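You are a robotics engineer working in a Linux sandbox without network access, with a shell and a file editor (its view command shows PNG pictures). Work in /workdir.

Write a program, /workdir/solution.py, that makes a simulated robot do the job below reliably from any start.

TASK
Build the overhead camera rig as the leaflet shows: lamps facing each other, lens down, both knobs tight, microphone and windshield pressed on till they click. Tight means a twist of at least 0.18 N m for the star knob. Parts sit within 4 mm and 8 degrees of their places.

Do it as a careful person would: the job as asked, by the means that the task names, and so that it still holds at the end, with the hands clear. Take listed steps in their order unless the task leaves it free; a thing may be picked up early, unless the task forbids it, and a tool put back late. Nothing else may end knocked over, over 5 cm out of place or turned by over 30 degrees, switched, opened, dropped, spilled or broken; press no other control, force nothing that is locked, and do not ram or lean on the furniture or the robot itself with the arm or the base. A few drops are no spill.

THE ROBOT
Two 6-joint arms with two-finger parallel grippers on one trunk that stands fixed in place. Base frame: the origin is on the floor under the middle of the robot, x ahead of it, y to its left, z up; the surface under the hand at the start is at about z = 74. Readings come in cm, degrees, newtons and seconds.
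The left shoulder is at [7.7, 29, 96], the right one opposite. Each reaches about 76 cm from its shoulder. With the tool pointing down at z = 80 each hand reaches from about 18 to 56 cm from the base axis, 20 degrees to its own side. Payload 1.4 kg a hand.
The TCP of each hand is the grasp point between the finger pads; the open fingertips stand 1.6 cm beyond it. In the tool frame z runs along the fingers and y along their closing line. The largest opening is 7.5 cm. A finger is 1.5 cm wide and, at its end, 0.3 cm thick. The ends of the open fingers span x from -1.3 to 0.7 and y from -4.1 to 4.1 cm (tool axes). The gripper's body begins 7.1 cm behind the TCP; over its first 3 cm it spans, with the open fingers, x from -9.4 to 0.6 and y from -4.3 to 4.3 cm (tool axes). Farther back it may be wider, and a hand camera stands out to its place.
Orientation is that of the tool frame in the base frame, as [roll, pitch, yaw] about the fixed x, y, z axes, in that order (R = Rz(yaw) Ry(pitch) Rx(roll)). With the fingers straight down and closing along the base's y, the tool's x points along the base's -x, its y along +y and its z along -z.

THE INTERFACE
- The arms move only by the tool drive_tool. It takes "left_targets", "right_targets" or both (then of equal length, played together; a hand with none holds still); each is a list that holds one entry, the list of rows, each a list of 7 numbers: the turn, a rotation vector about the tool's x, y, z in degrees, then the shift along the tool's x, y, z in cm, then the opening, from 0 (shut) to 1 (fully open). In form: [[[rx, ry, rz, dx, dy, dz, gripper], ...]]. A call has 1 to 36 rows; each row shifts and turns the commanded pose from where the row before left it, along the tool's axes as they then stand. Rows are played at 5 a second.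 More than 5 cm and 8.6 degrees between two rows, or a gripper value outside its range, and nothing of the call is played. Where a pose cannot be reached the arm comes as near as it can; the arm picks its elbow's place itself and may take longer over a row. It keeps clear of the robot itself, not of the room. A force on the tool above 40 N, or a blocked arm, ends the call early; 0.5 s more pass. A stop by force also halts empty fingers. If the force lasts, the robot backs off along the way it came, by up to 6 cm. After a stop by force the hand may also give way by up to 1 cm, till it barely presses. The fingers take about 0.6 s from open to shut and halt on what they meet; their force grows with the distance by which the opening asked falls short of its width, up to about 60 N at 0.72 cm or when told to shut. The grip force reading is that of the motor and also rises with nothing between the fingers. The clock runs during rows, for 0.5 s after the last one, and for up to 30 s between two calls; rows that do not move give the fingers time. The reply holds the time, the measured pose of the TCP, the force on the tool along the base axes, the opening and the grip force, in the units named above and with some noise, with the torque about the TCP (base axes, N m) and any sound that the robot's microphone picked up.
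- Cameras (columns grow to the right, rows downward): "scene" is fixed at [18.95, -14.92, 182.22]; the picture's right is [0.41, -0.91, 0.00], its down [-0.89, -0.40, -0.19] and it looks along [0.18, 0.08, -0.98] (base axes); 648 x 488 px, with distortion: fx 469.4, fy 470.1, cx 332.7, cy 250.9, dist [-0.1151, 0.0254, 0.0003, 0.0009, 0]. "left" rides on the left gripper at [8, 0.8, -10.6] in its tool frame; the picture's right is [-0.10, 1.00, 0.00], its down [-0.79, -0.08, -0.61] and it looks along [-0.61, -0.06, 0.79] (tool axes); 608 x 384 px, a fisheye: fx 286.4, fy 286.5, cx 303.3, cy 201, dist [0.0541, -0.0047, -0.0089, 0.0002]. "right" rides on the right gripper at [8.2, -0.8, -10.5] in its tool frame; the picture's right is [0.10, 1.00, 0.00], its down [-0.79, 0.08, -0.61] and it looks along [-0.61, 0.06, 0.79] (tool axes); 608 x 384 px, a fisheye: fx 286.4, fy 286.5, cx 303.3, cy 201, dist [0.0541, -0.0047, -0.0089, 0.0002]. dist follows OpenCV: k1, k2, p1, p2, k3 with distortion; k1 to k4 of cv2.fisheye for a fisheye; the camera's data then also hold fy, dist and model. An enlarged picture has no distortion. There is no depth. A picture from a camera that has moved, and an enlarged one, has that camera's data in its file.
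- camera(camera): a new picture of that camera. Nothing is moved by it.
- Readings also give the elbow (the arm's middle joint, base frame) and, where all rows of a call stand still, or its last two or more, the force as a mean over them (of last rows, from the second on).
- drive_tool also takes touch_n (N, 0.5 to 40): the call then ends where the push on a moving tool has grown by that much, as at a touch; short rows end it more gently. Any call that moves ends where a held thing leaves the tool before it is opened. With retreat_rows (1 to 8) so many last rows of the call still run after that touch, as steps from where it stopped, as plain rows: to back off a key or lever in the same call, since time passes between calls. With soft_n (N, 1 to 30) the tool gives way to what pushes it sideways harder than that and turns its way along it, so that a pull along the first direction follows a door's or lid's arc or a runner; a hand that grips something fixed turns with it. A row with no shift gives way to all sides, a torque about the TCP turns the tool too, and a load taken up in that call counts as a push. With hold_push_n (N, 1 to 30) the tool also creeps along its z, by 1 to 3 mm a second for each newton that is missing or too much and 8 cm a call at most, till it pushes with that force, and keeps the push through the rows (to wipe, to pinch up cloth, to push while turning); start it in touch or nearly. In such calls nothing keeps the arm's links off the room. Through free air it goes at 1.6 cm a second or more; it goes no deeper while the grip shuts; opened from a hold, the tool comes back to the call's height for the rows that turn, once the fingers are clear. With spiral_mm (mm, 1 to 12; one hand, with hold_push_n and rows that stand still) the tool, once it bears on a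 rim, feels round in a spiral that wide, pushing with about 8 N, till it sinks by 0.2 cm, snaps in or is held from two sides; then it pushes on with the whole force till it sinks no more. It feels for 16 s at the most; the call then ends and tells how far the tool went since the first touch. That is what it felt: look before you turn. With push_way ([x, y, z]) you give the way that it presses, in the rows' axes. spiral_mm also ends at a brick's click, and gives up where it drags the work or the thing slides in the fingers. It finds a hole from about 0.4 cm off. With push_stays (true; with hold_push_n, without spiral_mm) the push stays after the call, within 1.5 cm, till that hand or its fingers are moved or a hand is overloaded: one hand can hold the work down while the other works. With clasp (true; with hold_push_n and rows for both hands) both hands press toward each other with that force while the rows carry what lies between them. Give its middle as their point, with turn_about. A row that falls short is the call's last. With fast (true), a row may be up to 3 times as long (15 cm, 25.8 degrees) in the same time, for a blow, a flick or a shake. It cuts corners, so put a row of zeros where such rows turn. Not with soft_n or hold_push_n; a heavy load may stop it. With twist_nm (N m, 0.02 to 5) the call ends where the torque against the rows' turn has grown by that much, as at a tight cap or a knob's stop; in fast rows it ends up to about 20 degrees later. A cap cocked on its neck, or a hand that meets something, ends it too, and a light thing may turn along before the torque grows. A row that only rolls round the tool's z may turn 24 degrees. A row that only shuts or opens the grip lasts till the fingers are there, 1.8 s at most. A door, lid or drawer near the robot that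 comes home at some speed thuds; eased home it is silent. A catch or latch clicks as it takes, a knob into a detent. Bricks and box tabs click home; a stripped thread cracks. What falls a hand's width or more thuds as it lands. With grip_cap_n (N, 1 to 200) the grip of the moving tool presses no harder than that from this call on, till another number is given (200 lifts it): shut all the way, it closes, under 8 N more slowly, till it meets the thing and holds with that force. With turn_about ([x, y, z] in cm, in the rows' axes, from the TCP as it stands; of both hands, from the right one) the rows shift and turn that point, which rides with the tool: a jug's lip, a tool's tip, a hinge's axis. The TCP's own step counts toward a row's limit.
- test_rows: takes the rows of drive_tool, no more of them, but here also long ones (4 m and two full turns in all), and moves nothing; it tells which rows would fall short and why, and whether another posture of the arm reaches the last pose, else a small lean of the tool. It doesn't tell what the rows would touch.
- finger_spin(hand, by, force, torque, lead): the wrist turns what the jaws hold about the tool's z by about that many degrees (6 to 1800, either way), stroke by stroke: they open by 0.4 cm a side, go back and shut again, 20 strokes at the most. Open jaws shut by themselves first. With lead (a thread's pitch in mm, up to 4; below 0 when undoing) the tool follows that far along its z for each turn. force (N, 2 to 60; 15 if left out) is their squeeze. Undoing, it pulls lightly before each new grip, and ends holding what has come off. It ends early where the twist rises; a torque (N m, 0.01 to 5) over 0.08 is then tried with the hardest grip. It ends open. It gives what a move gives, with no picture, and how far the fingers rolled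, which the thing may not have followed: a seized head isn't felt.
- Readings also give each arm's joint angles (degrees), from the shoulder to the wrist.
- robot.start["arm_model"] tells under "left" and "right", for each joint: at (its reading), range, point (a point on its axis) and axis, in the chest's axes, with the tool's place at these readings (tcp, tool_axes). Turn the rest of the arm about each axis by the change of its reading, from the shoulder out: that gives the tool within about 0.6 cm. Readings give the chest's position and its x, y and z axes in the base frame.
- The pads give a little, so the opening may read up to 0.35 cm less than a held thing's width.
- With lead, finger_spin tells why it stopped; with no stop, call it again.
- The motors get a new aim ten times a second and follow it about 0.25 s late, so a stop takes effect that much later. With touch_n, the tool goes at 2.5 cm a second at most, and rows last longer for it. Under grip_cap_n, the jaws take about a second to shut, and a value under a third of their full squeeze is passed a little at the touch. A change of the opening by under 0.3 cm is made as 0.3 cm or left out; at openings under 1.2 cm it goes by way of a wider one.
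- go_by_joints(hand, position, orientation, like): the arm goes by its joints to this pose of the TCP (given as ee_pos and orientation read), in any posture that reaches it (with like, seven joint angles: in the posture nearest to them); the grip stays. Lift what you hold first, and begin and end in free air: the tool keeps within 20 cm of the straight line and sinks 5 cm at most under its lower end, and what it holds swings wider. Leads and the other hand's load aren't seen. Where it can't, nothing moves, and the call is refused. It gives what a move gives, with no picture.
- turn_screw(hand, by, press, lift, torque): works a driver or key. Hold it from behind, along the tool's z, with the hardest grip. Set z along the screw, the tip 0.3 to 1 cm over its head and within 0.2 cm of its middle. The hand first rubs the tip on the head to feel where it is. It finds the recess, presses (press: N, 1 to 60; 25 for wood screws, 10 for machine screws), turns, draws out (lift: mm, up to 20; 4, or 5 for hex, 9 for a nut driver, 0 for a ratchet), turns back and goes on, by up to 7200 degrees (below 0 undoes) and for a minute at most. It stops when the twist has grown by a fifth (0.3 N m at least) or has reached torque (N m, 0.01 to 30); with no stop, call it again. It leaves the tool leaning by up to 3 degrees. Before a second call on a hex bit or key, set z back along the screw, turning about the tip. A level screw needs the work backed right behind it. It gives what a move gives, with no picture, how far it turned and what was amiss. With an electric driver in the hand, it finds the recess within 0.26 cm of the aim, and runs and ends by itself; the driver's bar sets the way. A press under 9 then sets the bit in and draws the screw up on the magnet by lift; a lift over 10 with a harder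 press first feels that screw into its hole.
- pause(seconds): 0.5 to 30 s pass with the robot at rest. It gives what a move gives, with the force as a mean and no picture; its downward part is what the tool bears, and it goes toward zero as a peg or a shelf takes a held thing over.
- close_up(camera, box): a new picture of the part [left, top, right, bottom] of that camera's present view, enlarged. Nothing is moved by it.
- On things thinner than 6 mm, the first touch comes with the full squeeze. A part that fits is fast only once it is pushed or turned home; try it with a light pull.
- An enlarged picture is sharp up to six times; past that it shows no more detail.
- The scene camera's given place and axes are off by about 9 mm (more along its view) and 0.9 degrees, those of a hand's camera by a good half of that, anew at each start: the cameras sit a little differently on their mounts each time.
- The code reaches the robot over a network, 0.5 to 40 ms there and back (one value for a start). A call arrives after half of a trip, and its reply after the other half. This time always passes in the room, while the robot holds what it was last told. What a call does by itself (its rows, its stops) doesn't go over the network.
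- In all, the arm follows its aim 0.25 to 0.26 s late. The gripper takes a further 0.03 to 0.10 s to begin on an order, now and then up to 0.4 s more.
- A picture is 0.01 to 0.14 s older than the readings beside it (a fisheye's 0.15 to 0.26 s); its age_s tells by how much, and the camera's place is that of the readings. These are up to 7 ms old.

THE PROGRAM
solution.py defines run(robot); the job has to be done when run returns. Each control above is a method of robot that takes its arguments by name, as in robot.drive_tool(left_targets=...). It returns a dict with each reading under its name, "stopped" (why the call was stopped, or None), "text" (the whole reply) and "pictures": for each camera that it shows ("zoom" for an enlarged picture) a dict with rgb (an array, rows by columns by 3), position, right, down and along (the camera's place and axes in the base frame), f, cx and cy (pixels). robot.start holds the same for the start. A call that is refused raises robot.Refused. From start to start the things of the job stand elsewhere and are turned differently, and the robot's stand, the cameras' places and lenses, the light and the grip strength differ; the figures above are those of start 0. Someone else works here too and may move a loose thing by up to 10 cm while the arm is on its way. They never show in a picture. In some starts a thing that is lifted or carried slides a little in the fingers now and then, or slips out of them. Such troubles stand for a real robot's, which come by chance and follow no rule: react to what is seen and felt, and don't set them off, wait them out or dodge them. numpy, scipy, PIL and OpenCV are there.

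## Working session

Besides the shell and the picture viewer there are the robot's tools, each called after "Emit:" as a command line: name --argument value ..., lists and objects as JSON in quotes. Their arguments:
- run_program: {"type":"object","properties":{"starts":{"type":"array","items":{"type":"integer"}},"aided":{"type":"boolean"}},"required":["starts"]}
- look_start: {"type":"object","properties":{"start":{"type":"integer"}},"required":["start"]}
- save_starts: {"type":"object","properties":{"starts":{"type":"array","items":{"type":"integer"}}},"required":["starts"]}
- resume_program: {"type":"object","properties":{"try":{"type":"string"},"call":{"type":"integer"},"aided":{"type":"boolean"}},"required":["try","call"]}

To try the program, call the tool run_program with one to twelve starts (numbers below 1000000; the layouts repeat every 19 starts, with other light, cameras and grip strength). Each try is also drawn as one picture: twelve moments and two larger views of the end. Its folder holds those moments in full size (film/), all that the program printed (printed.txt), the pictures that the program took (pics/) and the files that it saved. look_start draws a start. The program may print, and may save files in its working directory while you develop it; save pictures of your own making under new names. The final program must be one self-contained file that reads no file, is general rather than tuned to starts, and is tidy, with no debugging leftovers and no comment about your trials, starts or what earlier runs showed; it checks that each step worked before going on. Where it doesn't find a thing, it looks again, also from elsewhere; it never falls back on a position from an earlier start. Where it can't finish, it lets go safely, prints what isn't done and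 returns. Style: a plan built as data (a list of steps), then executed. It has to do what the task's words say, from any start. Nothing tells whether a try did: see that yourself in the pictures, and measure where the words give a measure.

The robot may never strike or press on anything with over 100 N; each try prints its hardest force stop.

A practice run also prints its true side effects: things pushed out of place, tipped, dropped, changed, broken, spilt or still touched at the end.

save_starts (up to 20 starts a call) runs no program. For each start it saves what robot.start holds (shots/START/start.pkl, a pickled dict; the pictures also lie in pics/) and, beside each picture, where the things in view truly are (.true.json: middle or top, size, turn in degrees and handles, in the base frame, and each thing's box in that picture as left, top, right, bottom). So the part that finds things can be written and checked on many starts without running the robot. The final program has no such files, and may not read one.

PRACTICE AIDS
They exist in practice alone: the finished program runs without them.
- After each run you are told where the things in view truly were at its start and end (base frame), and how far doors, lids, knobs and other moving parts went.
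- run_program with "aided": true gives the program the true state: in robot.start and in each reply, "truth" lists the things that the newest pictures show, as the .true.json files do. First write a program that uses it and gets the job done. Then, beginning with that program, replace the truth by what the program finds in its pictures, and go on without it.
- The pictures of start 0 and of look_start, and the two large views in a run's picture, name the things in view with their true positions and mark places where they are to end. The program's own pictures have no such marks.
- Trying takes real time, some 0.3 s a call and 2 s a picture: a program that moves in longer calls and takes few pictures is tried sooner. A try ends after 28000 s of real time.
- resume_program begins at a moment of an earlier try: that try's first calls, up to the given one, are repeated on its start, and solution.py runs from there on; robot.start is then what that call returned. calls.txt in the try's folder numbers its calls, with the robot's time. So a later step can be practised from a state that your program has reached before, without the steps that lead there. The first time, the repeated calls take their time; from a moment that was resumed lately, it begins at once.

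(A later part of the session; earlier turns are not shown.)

View /workdir/runs/039_start1002/film.png

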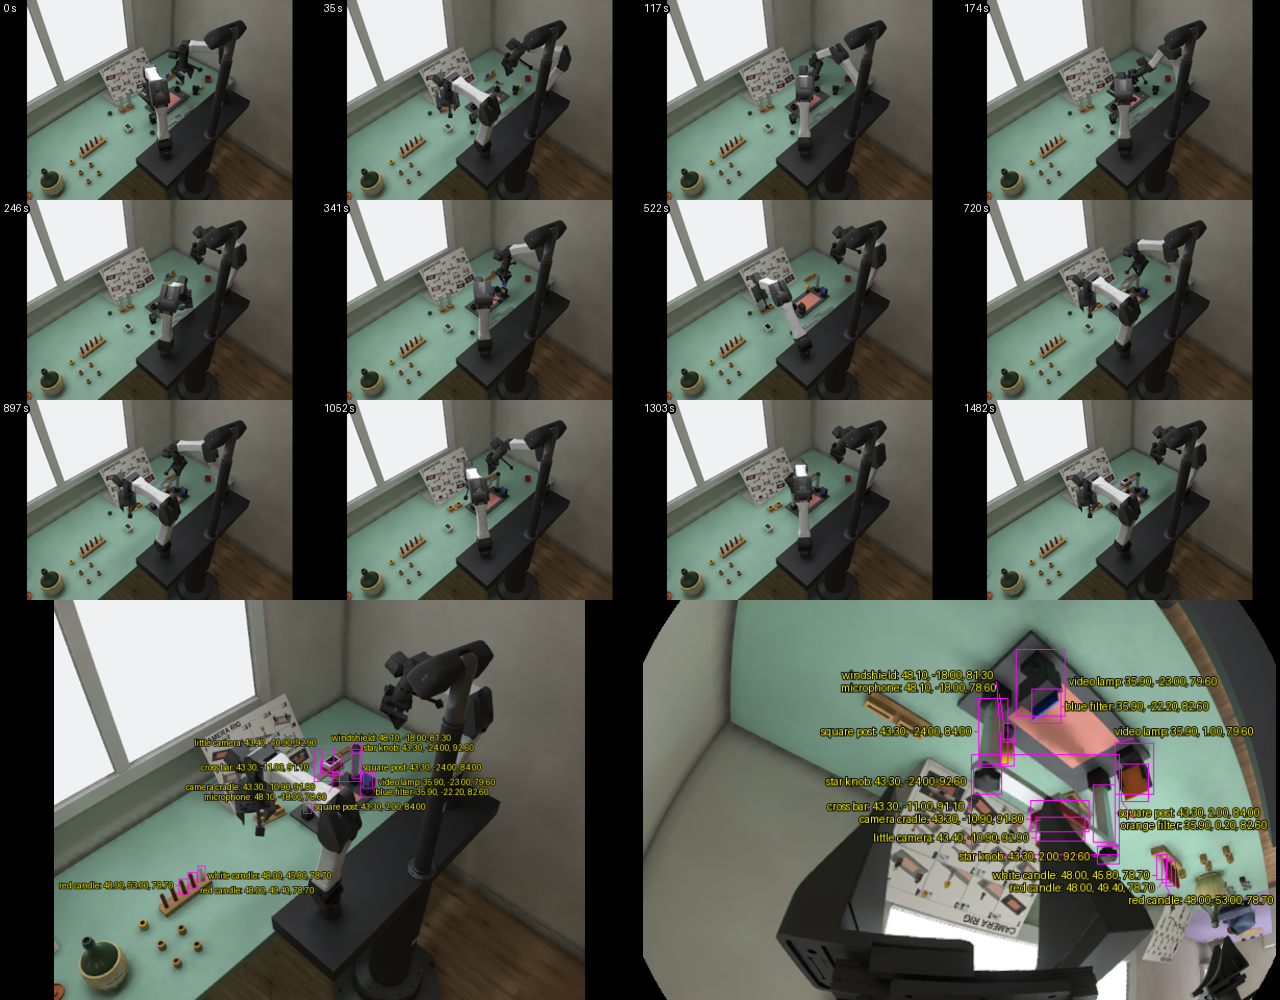

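Emit:
run_program --starts '[1012,1013,1014,1015,1016,1017,1018]'

```text
start 1012: the program ran to its end; ended at 1344 s after 972 calls; force stops 0; side effects: none; picture: runs/040_start1012/film.png
truly, at the start (base frame, cm): square post middle [45.6, 36.6, 83.0], turned -72.0 degrees; video lamp middle [35.3, 37.8, 78.0], turned 88.0 degrees; orange filter middle [49.1, -26.3, 77.5], turned -119.0 degrees; square post middle [47.6, 30.4, 83.0], turned -72.0 degrees; video lamp middle [47.6, -34.4, 78.0], turned -146.0 degrees; blue filter middle [52.3, -20.6, 77.5], turned -119.0 degrees; cross bar middle [25.9, -7.6, 74.5], turned -86.0 degrees; camera cradle middle [27.4, -34.0, 75.2], turned 123.0 degrees; little camera middle [32.3, 27.7, 75.9], turned -84.0 degrees; star knob middle [32.7, 51.6, 75.0], turned -44.0 degrees; star knob middle [54.8, -7.2, 75.0], turned 73.0 degrees; microphone middle [60.7, -1.6, 75.1], turned -88.0 degrees; windshield middle [54.3, -13.2, 75.5], turned -10.0 degrees; filter block middle [50.8, -23.5, 75.1], turned -119.0 degrees; post block middle [46.6, 33.5, 75.4], turned -72.0 degrees; rig base middle [41.5, 4.0, 76.7], turned -90.0 degrees
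truly, at the end (base frame, cm): square post middle [43.3, 17.0, 84.0], turned -92.0 degrees; video lamp middle [35.9, 16.0, 79.6], turned -1.0 degrees; orange filter middle [35.9, 15.2, 82.6], turned 179.0 degrees; square post middle [43.3, -9.0, 84.0], turned 178.0 degrees; video lamp middle [35.9, -8.0, 79.6], turned 180.0 degrees; blue filter middle [35.9, -7.2, 82.6], turned 179.0 degrees; cross bar middle [43.2, 3.9, 91.1], turned -90.0 degrees; camera cradle middle [43.2, 4.0, 91.8], turned 90.0 degrees; little camera middle [43.1, 3.9, 92.9], turned -90.0 degrees; star knob middle [43.3, 17.0, 92.6], turned -37.0 degrees; star knob middle [43.3, -9.0, 92.6], turned -10.0 degrees; microphone middle [48.1, -3.0, 78.6], turned -90.0 degrees; windshield middle [48.1, -3.0, 81.3], turned 46.0 degrees; post block middle [46.3, 33.4, 75.4], turned -73.0 degrees; filter block middle [50.7, -23.4, 75.1], turned -119.0 degrees; white candle middle [48.0, 60.8, 78.7], turned -90.0 degrees
left knob: the star knob is no longer where it was
The rig is built.

start 1013: the program ran to its end; ended at 1316 s after 926 calls; force stops 0; side effects: none; picture: runs/040_start1013/film.png
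truly, at the start (base frame, cm): square post middle [54.9, 15.1, 83.0], turned -106.0 degrees; video lamp middle [33.7, 6.9, 78.0], turned 51.0 degrees; orange filter middle [53.2, -44.1, 77.5], turned -98.0 degrees; square post middle [53.2, 8.8, 83.0], turned -106.0 degrees; video lamp middle [34.1, -37.3, 78.0], turned -128.0 degrees; blue filter middle [54.2, -37.6, 77.5], turned -98.0 degrees; cross bar middle [32.7, -16.8, 74.5], turned -86.0 degrees; camera cradle middle [34.3, -49.3, 75.2], turned 127.0 degrees; little camera middle [41.3, 28.1, 75.9], turned -75.0 degrees; star knob middle [31.0, 14.5, 75.0], turned 35.0 degrees; star knob middle [40.5, 5.5, 75.0], turned -168.0 degrees; microphone middle [52.5, -55.0, 75.1], turned 34.0 degrees; windshield middle [43.0, -36.6, 75.5], turned -96.0 degrees; rig base middle [46.5, -16.0, 76.7], turned -90.0 degrees; post block middle [54.1, 11.9, 75.4], turned -106.0 degrees; filter block middle [53.8, -40.9, 75.1], turned -98.0 degrees
truly, at the end (base frame, cm): square post middle [48.3, -3.0, 84.0], turned -91.0 degrees; video lamp middle [40.9, -4.0, 79.6], turned 0.0 degrees; orange filter middle [40.9, -4.8, 82.6], turned 0.0 degrees; square post middle [48.3, -29.0, 84.0], turned 178.0 degrees; video lamp middle [40.9, -28.0, 79.6], turned -179.0 degrees; blue filter middle [40.9, -27.2, 82.6], turned -179.0 degrees; cross bar middle [48.3, -16.1, 91.1], turned 90.0 degrees; camera cradle middle [48.3, -16.0, 91.8], turned 90.0 degrees; little camera middle [48.3, -16.0, 92.9], turned -89.0 degrees; star knob middle [48.3, -3.0, 92.6], turned -32.0 degrees; star knob middle [48.3, -29.0, 92.6], turned 132.0 degrees; microphone middle [53.1, -23.0, 78.6], turned -103.0 degrees; windshield middle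 [53.1, -23.0, 81.3], turned -130.0 degrees; white candle middle [53.0, 40.8, 78.7], turned -90.0 degrees; red candle middle [53.0, 44.4, 78.7], turned -90.0 degrees; red candle middle [53.0, 48.0, 78.7], turned -90.0 degrees
The rig is built.

start 1014: the program ran to its end; ended at 988 s after 911 calls; force stops 0; side effects: none; picture: runs/040_start1014/film.png
truly, at the start (base frame, cm): square post middle [51.3, 17.9, 83.0], turned -99.0 degrees; video lamp middle [39.0, 20.7, 78.0], turned -152.0 degrees; orange filter middle [50.0, -38.9, 77.5], turned -90.0 degrees; square post middle [50.3, 11.4, 83.0], turned -99.0 degrees; video lamp middle [59.1, -14.4, 78.0], turned -99.0 degrees; blue filter middle [49.9, -32.3, 77.5], turned -90.0 degrees; cross bar middle [25.5, -9.8, 74.5], turned -100.0 degrees; camera cradle middle [25.1, -34.8, 75.2], turned 122.0 degrees; little camera middle [27.7, 29.0, 75.9], turned -168.0 degrees; star knob middle [50.2, 26.4, 75.0], turned -58.0 degrees; star knob middle [59.8, 3.6, 75.0], turned -135.0 degrees; microphone middle [33.9, -34.0, 75.1], turned -167.0 degrees; windshield middle [35.7, -43.3, 75.5], turned 105.0 degrees; rig base middle [41.5, -11.0, 76.7], turned -90.0 degrees; filter block middle [50.1, -35.6, 75.1], turned -90.0 degrees; post block middle [50.8, 14.6, 75.4], turned -99.0 degrees
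truly, at the end (base frame, cm): 
left post: the arm was stopped: stopped in row 7 (left hand): the arm was blocked; the commanded pose is now the measured one
left post: the arm was stopped: stopped in row 8 (left hand): the held thing left the tool; the commanded pose is now the measured one
left post: the post does not go home
left post: the post does not go home
left post: the post does not go home
left post: the post does not go home
left post: the left post does not sit right
left post: the left post does not sit right
Not done: left post, cross bar, right knob, left knob, cradle, camera

start 1015: the program ran to its end; ended at 1355 s after 985 calls; force stops 0; side effects: none; picture: runs/040_start1015/film.png
truly, at the start (base frame, cm): square post middle [48.2, 22.4, 83.0], turned -80.0 degrees; video lamp middle [34.0, 10.4, 78.0], turned 3.0 degrees; orange filter middle [49.3, -42.8, 77.5], turned -97.0 degrees; square post middle [49.3, 15.9, 83.0], turned -80.0 degrees; video lamp middle [56.8, -36.2, 78.0], turned -74.0 degrees; blue filter middle [50.1, -36.2, 77.5], turned -97.0 degrees; cross bar middle [30.7, -13.9, 74.5], turned 86.0 degrees; camera cradle middle [40.7, -34.7, 75.2], turned -133.0 degrees; little camera middle [73.0, 16.9, 75.9], turned 51.0 degrees; star knob middle [34.6, 36.2, 75.0], turned -85.0 degrees; star knob middle [38.1, 20.8, 75.0], turned 3.0 degrees; microphone middle [59.7, -15.8, 75.1], turned -113.0 degrees; windshield middle [41.1, -49.2, 75.5], turned 62.0 degrees; rig base middle [46.5, -11.0, 76.7], turned -90.0 degrees; post block middle [48.8, 19.2, 75.4], turned -80.0 degrees; filter block middle [49.8, -39.5, 75.1], turned -97.0 degrees
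truly, at the end (base frame, cm): square post middle [48.3, 2.0, 84.0], turned -92.0 degrees; video lamp middle [40.9, 1.0, 79.6], turned 0.0 degrees; orange filter middle [40.9, 0.2, 82.6], turned 1.0 degrees; square post middle [48.3, -24.0, 84.0], turned -1.0 degrees; video lamp middle [40.9, -23.0, 79.6], turned 180.0 degrees; blue filter middle [40.9, -22.2, 82.6], turned 1.0 degrees; cross bar middle [48.2, -11.0, 91.1], turned -90.0 degrees; camera cradle middle [48.2, -11.0, 91.8], turned -89.0 degrees; little camera middle [48.2, -11.0, 92.9], turned 92.0 degrees; star knob middle [48.3, 2.0, 92.6], turned 121.0 degrees; star knob middle [48.3, -24.0, 92.6], turned -69.0 degrees; microphone middle [53.1, -18.0, 78.6], turned 158.0 degrees; windshield middle [53.1, -18.0, 81.3], turned 131.0 degrees; filter block middle [50.0, -39.6, 75.1], turned -96.0 degrees; white candle middle [53.0, 45.8, 78.7], turned -90.0 degrees; post block middle [48.4, 18.9, 75.4], turned -81.0 degrees
The rig is built.

start 1016: the program ran to its end; ended at 530 s after 413 calls; force stops 0; side effects: none; picture: runs/040_start1016/film.png
truly, at the start (base frame, cm): square post middle [45.4, 33.5, 83.0], turned -97.0 degrees; video lamp middle [37.1, 42.4, 78.0], turned 86.0 degrees; orange filter middle [39.7, -28.7, 77.5], turned -124.0 degrees; square post middle [44.5, 26.9, 83.0], turned -97.0 degrees; video lamp middle [61.6, 0.1, 78.0], turned -11.0 degrees; blue filter middle [43.3, -23.2, 77.5], turned -124.0 degrees; cross bar middle [30.1, 15.7, 74.5], turned -89.0 degrees; camera cradle middle [30.6, -40.4, 75.2], turned -142.0 degrees; little camera middle [53.6, 29.1, 75.9], turned 81.0 degrees; star knob middle [62.2, 10.6, 75.0], turned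 121.0 degrees; star knob middle [31.3, 35.1, 75.0], turned 8.0 degrees; microphone middle [30.8, -24.8, 75.1], turned 142.0 degrees; windshield middle [61.9, -8.8, 75.5], turned 176.0 degrees; post block middle [45.0, 30.2, 75.4], turned -97.0 degrees; filter block middle [41.6, -26.0, 75.1], turned -124.0 degrees; rig base middle [46.5, -1.0, 76.7], turned -90.0 degrees
truly, at the end (base frame, cm): square post middle [45.4, 33.5, 83.0], turned -97.0 degrees; video lamp middle [37.1, 42.4, 78.0], turned 86.0 degrees; orange filter middle [39.7, -28.7, 77.5], turned -124.0 degrees; square post middle [44.5, 26.9, 83.0], turned -97.0 degrees; video lamp middle [61.6, 0.1, 78.0], turned -11.0 degrees; blue filter middle [43.3, -23.2, 77.5], turned -124.0 degrees; cross bar middle [30.1, 15.7, 74.5], turned -89.0 degrees; camera cradle middle [30.6, -40.4, 75.2], turned -142.0 degrees; little camera middle [53.6, 29.1, 75.9], turned 81.0 degrees; star knob middle [62.2, 10.6, 75.0], turned 121.0 degrees; star knob middle [31.3, 35.1, 75.0], turned 8.0 degrees; microphone middle [53.1, -8.0, 78.6], turned -118.0 degrees; windshield middle [61.9, -8.8, 75.5], turned 176.0 degrees; filter block middle [41.6, -26.0, 75.1], turned -124.0 degrees; post block middle [45.0, 30.2, 75.4], turned -97.0 degrees; white candle middle [53.0, 55.8, 78.7], turned -90.0 degrees
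windshield: the windshield is no longer where it was
windshield: the windshield is no longer where it was
windshield: the windshield is no longer where it was
windshield: the windshield is no longer where it was
windshield: the windshield is no longer where it was
windshield: the windshield is no longer where it was
windshield: the windshield is no longer where it was
windshield: the windshield is no longer where it was
Not done: windshield, right lamp, left lamp, blue filter, orange filter, right post, left post, cross bar, right knob, left knob, cradle, camera

start 1017: the program ran to its end; ended at 438 s after 352 calls; force stops 0; side effects: none; picture: runs/040_start1017/film.png
truly, at the start (base frame, cm): square post middle [52.2, 23.6, 83.0], turned -102.0 degrees; video lamp middle [34.8, 33.6, 78.0], turned -102.0 degrees; orange filter middle [53.3, -40.6, 77.5], turned -84.0 degrees; square post middle [50.9, 17.1, 83.0], turned -102.0 degrees; video lamp middle [41.1, -38.0, 78.0], turned -169.0 degrees; blue filter middle [52.6, -34.0, 77.5], turned -84.0 degrees; cross bar middle [29.1, -20.9, 74.5], turned -90.0 degrees; camera cradle middle [41.4, -47.9, 75.2], turned -163.0 degrees; little camera middle [29.9, 21.6, 75.9], turned 156.0 degrees; star knob middle [31.9, 2.4, 75.0], turned 177.0 degrees; star knob middle [38.4, 13.4, 75.0], turned -111.0 degrees; microphone middle [62.0, -42.4, 75.1], turned 160.0 degrees; windshield middle [34.3, -39.8, 75.5], turned 173.0 degrees; rig base middle [46.5, -11.0, 76.7], turned -90.0 degrees; filter block middle [53.1, -37.3, 75.1], turned -84.0 degrees; post block middle [51.6, 20.3, 75.4], turned -102.0 degrees
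truly, at the end (base frame, cm): square post middle [52.2, 23.6, 83.0], turned -102.0 degrees; video lamp middle [34.8, 33.6, 78.0], turned -102.0 degrees; orange filter middle [53.3, -40.6, 77.5], turned -84.0 degrees; square post middle [50.9, 17.1, 83.0], turned -102.0 degrees; video lamp middle [41.1, -38.0, 78.0], turned -169.0 degrees; blue filter middle [52.6, -34.0, 77.5], turned -84.0 degrees; cross bar middle [29.1, -20.9, 74.5], turned -90.0 degrees; camera cradle middle [41.4, -47.9, 75.2], turned -163.0 degrees; little camera middle [29.9, 21.6, 75.9], turned 156.0 degrees; star knob middle [31.9, 2.4, 75.0], turned 177.0 degrees; star knob middle [38.4, 13.4, 75.0], turned -111.0 degrees; microphone middle [44.6, -7.5, 76.7], turned 55.0 degrees; windshield middle [34.3, -39.8, 75.5], turned 173.0 degrees; white candle middle [53.0, 45.8, 78.7], turned -90.0 degrees; filter block middle [53.1, -37.3, 75.1], turned -84.0 degrees; red candle middle [53.0, 49.4, 78.7], turned -90.0 degrees
microphone: the arm was stopped: stopped in row 4 (right hand): the held thing left the tool; the commanded pose is now the measured one
microphone: the microphone is not found
microphone: the microphone is not found
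microphone: the microphone is not found
microphone: the microphone is not found
microphone: the microphone is no longer where it was
microphone: the microphone is not found
microphone: the microphone is not found
Not done: microphone, windshield, right lamp, left lamp, blue filter, orange filter, right post, left post, cross bar, right knob, left knob, cradle, camera

start 1018: the program ran to its end; ended at 1407 s after 1029 calls; force stops 0; side effects: none; picture: runs/040_start1018/film.png
truly, at the start (base frame, cm): square post middle [64.3, 27.3, 83.0], turned -106.0 degrees; video lamp middle [40.1, 20.2, 78.0], turned -154.0 degrees; orange filter middle [53.7, -41.0, 77.5], turned -102.0 degrees; square post middle [62.5, 21.0, 83.0], turned -106.0 degrees; video lamp middle [37.3, -20.6, 78.0], turned -36.0 degrees; blue filter middle [55.1, -34.5, 77.5], turned -102.0 degrees; cross bar middle [33.7, -0.2, 74.5], turned -92.0 degrees; camera cradle middle [45.8, -37.8, 75.2], turned -92.0 degrees; little camera middle [34.9, 36.9, 75.9], turned 61.0 degrees; star knob middle [31.5, 22.5, 75.0], turned 133.0 degrees; star knob middle [66.0, 8.0, 75.0], turned 143.0 degrees; microphone middle [63.5, -28.0, 75.1], turned -155.0 degrees; windshield middle [44.1, -28.5, 75.5], turned 125.0 degrees; filter block middle [54.5, -37.8, 75.1], turned -102.0 degrees; post block middle [63.4, 24.1, 75.4], turned -106.0 degrees; rig base middle [51.5, -6.0, 76.7], turned -90.0 degrees
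truly, at the end (base frame, cm): square post middle [53.3, 7.0, 84.0], turned -92.0 degrees; video lamp middle [45.9, 6.0, 79.6], turned 1.0 degrees; orange filter middle [45.9, 5.2, 82.6], turned 1.0 degrees; square post middle [53.3, -19.0, 84.0], turned 179.0 degrees; video lamp middle [45.9, -18.0, 79.6], turned 180.0 degrees; blue filter middle [45.9, -17.2, 82.6], turned -179.0 degrees; cross bar middle [53.2, -6.0, 91.1], turned -90.0 degrees; camera cradle middle [53.2, -6.0, 91.8], turned -90.0 degrees; little camera middle [53.1, -6.0, 92.9], turned -89.0 degrees; star knob middle [53.3, 7.0, 92.6], turned -143.0 degrees; star knob middle [53.3, -19.0, 92.6], turned -94.0 degrees; microphone middle [58.1, -13.0, 78.6], turned -165.0 degrees; windshield middle [58.1, -13.0, 81.3], turned -149.0 degrees; filter block middle [54.1, -37.7, 75.1], turned -102.0 degrees; white candle middle [58.0, 50.8, 78.7], turned -90.0 degrees; red candle middle [58.0, 54.4, 78.7], turned -90.0 degrees
The rig is built.
```

```bash
cd /workdir; md5sum solution.py; cp -r dev/src tmp/src_040; cp solution.py tmp/solution_040.py; wc -l dev/src/*; ls dev; ls runs/040_start1016 ; ls runs/040_start1016/pics | wc -l
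```

```text
7152264240b4665addb5788e21ba3ffe  solution.py
   252 dev/src/a_geom.py
   193 dev/src/b_parts.py
   247 dev/src/c_arm.py
   252 dev/src/d_lens.py
   170 dev/src/e_find.py
   355 dev/src/f_plan.py
   151 dev/src/g_robot.py
   248 dev/src/h_eyes.py
   371 dev/src/i_hands.py
   235 dev/src/j_plan.py
    10 dev/src/y_exp.py
   105 dev/src/z_debug.py
  2589 total
all0.py
base0.py
bed.py
build.py
drops.py
dry.py
ed.py
exp1.py
exp2.py
firsts.py
lg
lib.py
lint.py
mont.py
replay.py
resume.txt
shapefit.py
shapes0.py
sn.py
src
st
stat.py
stock.py
vis0.py
calls.txt
film
film.png
pics
printed.txt
solution.py
436
```

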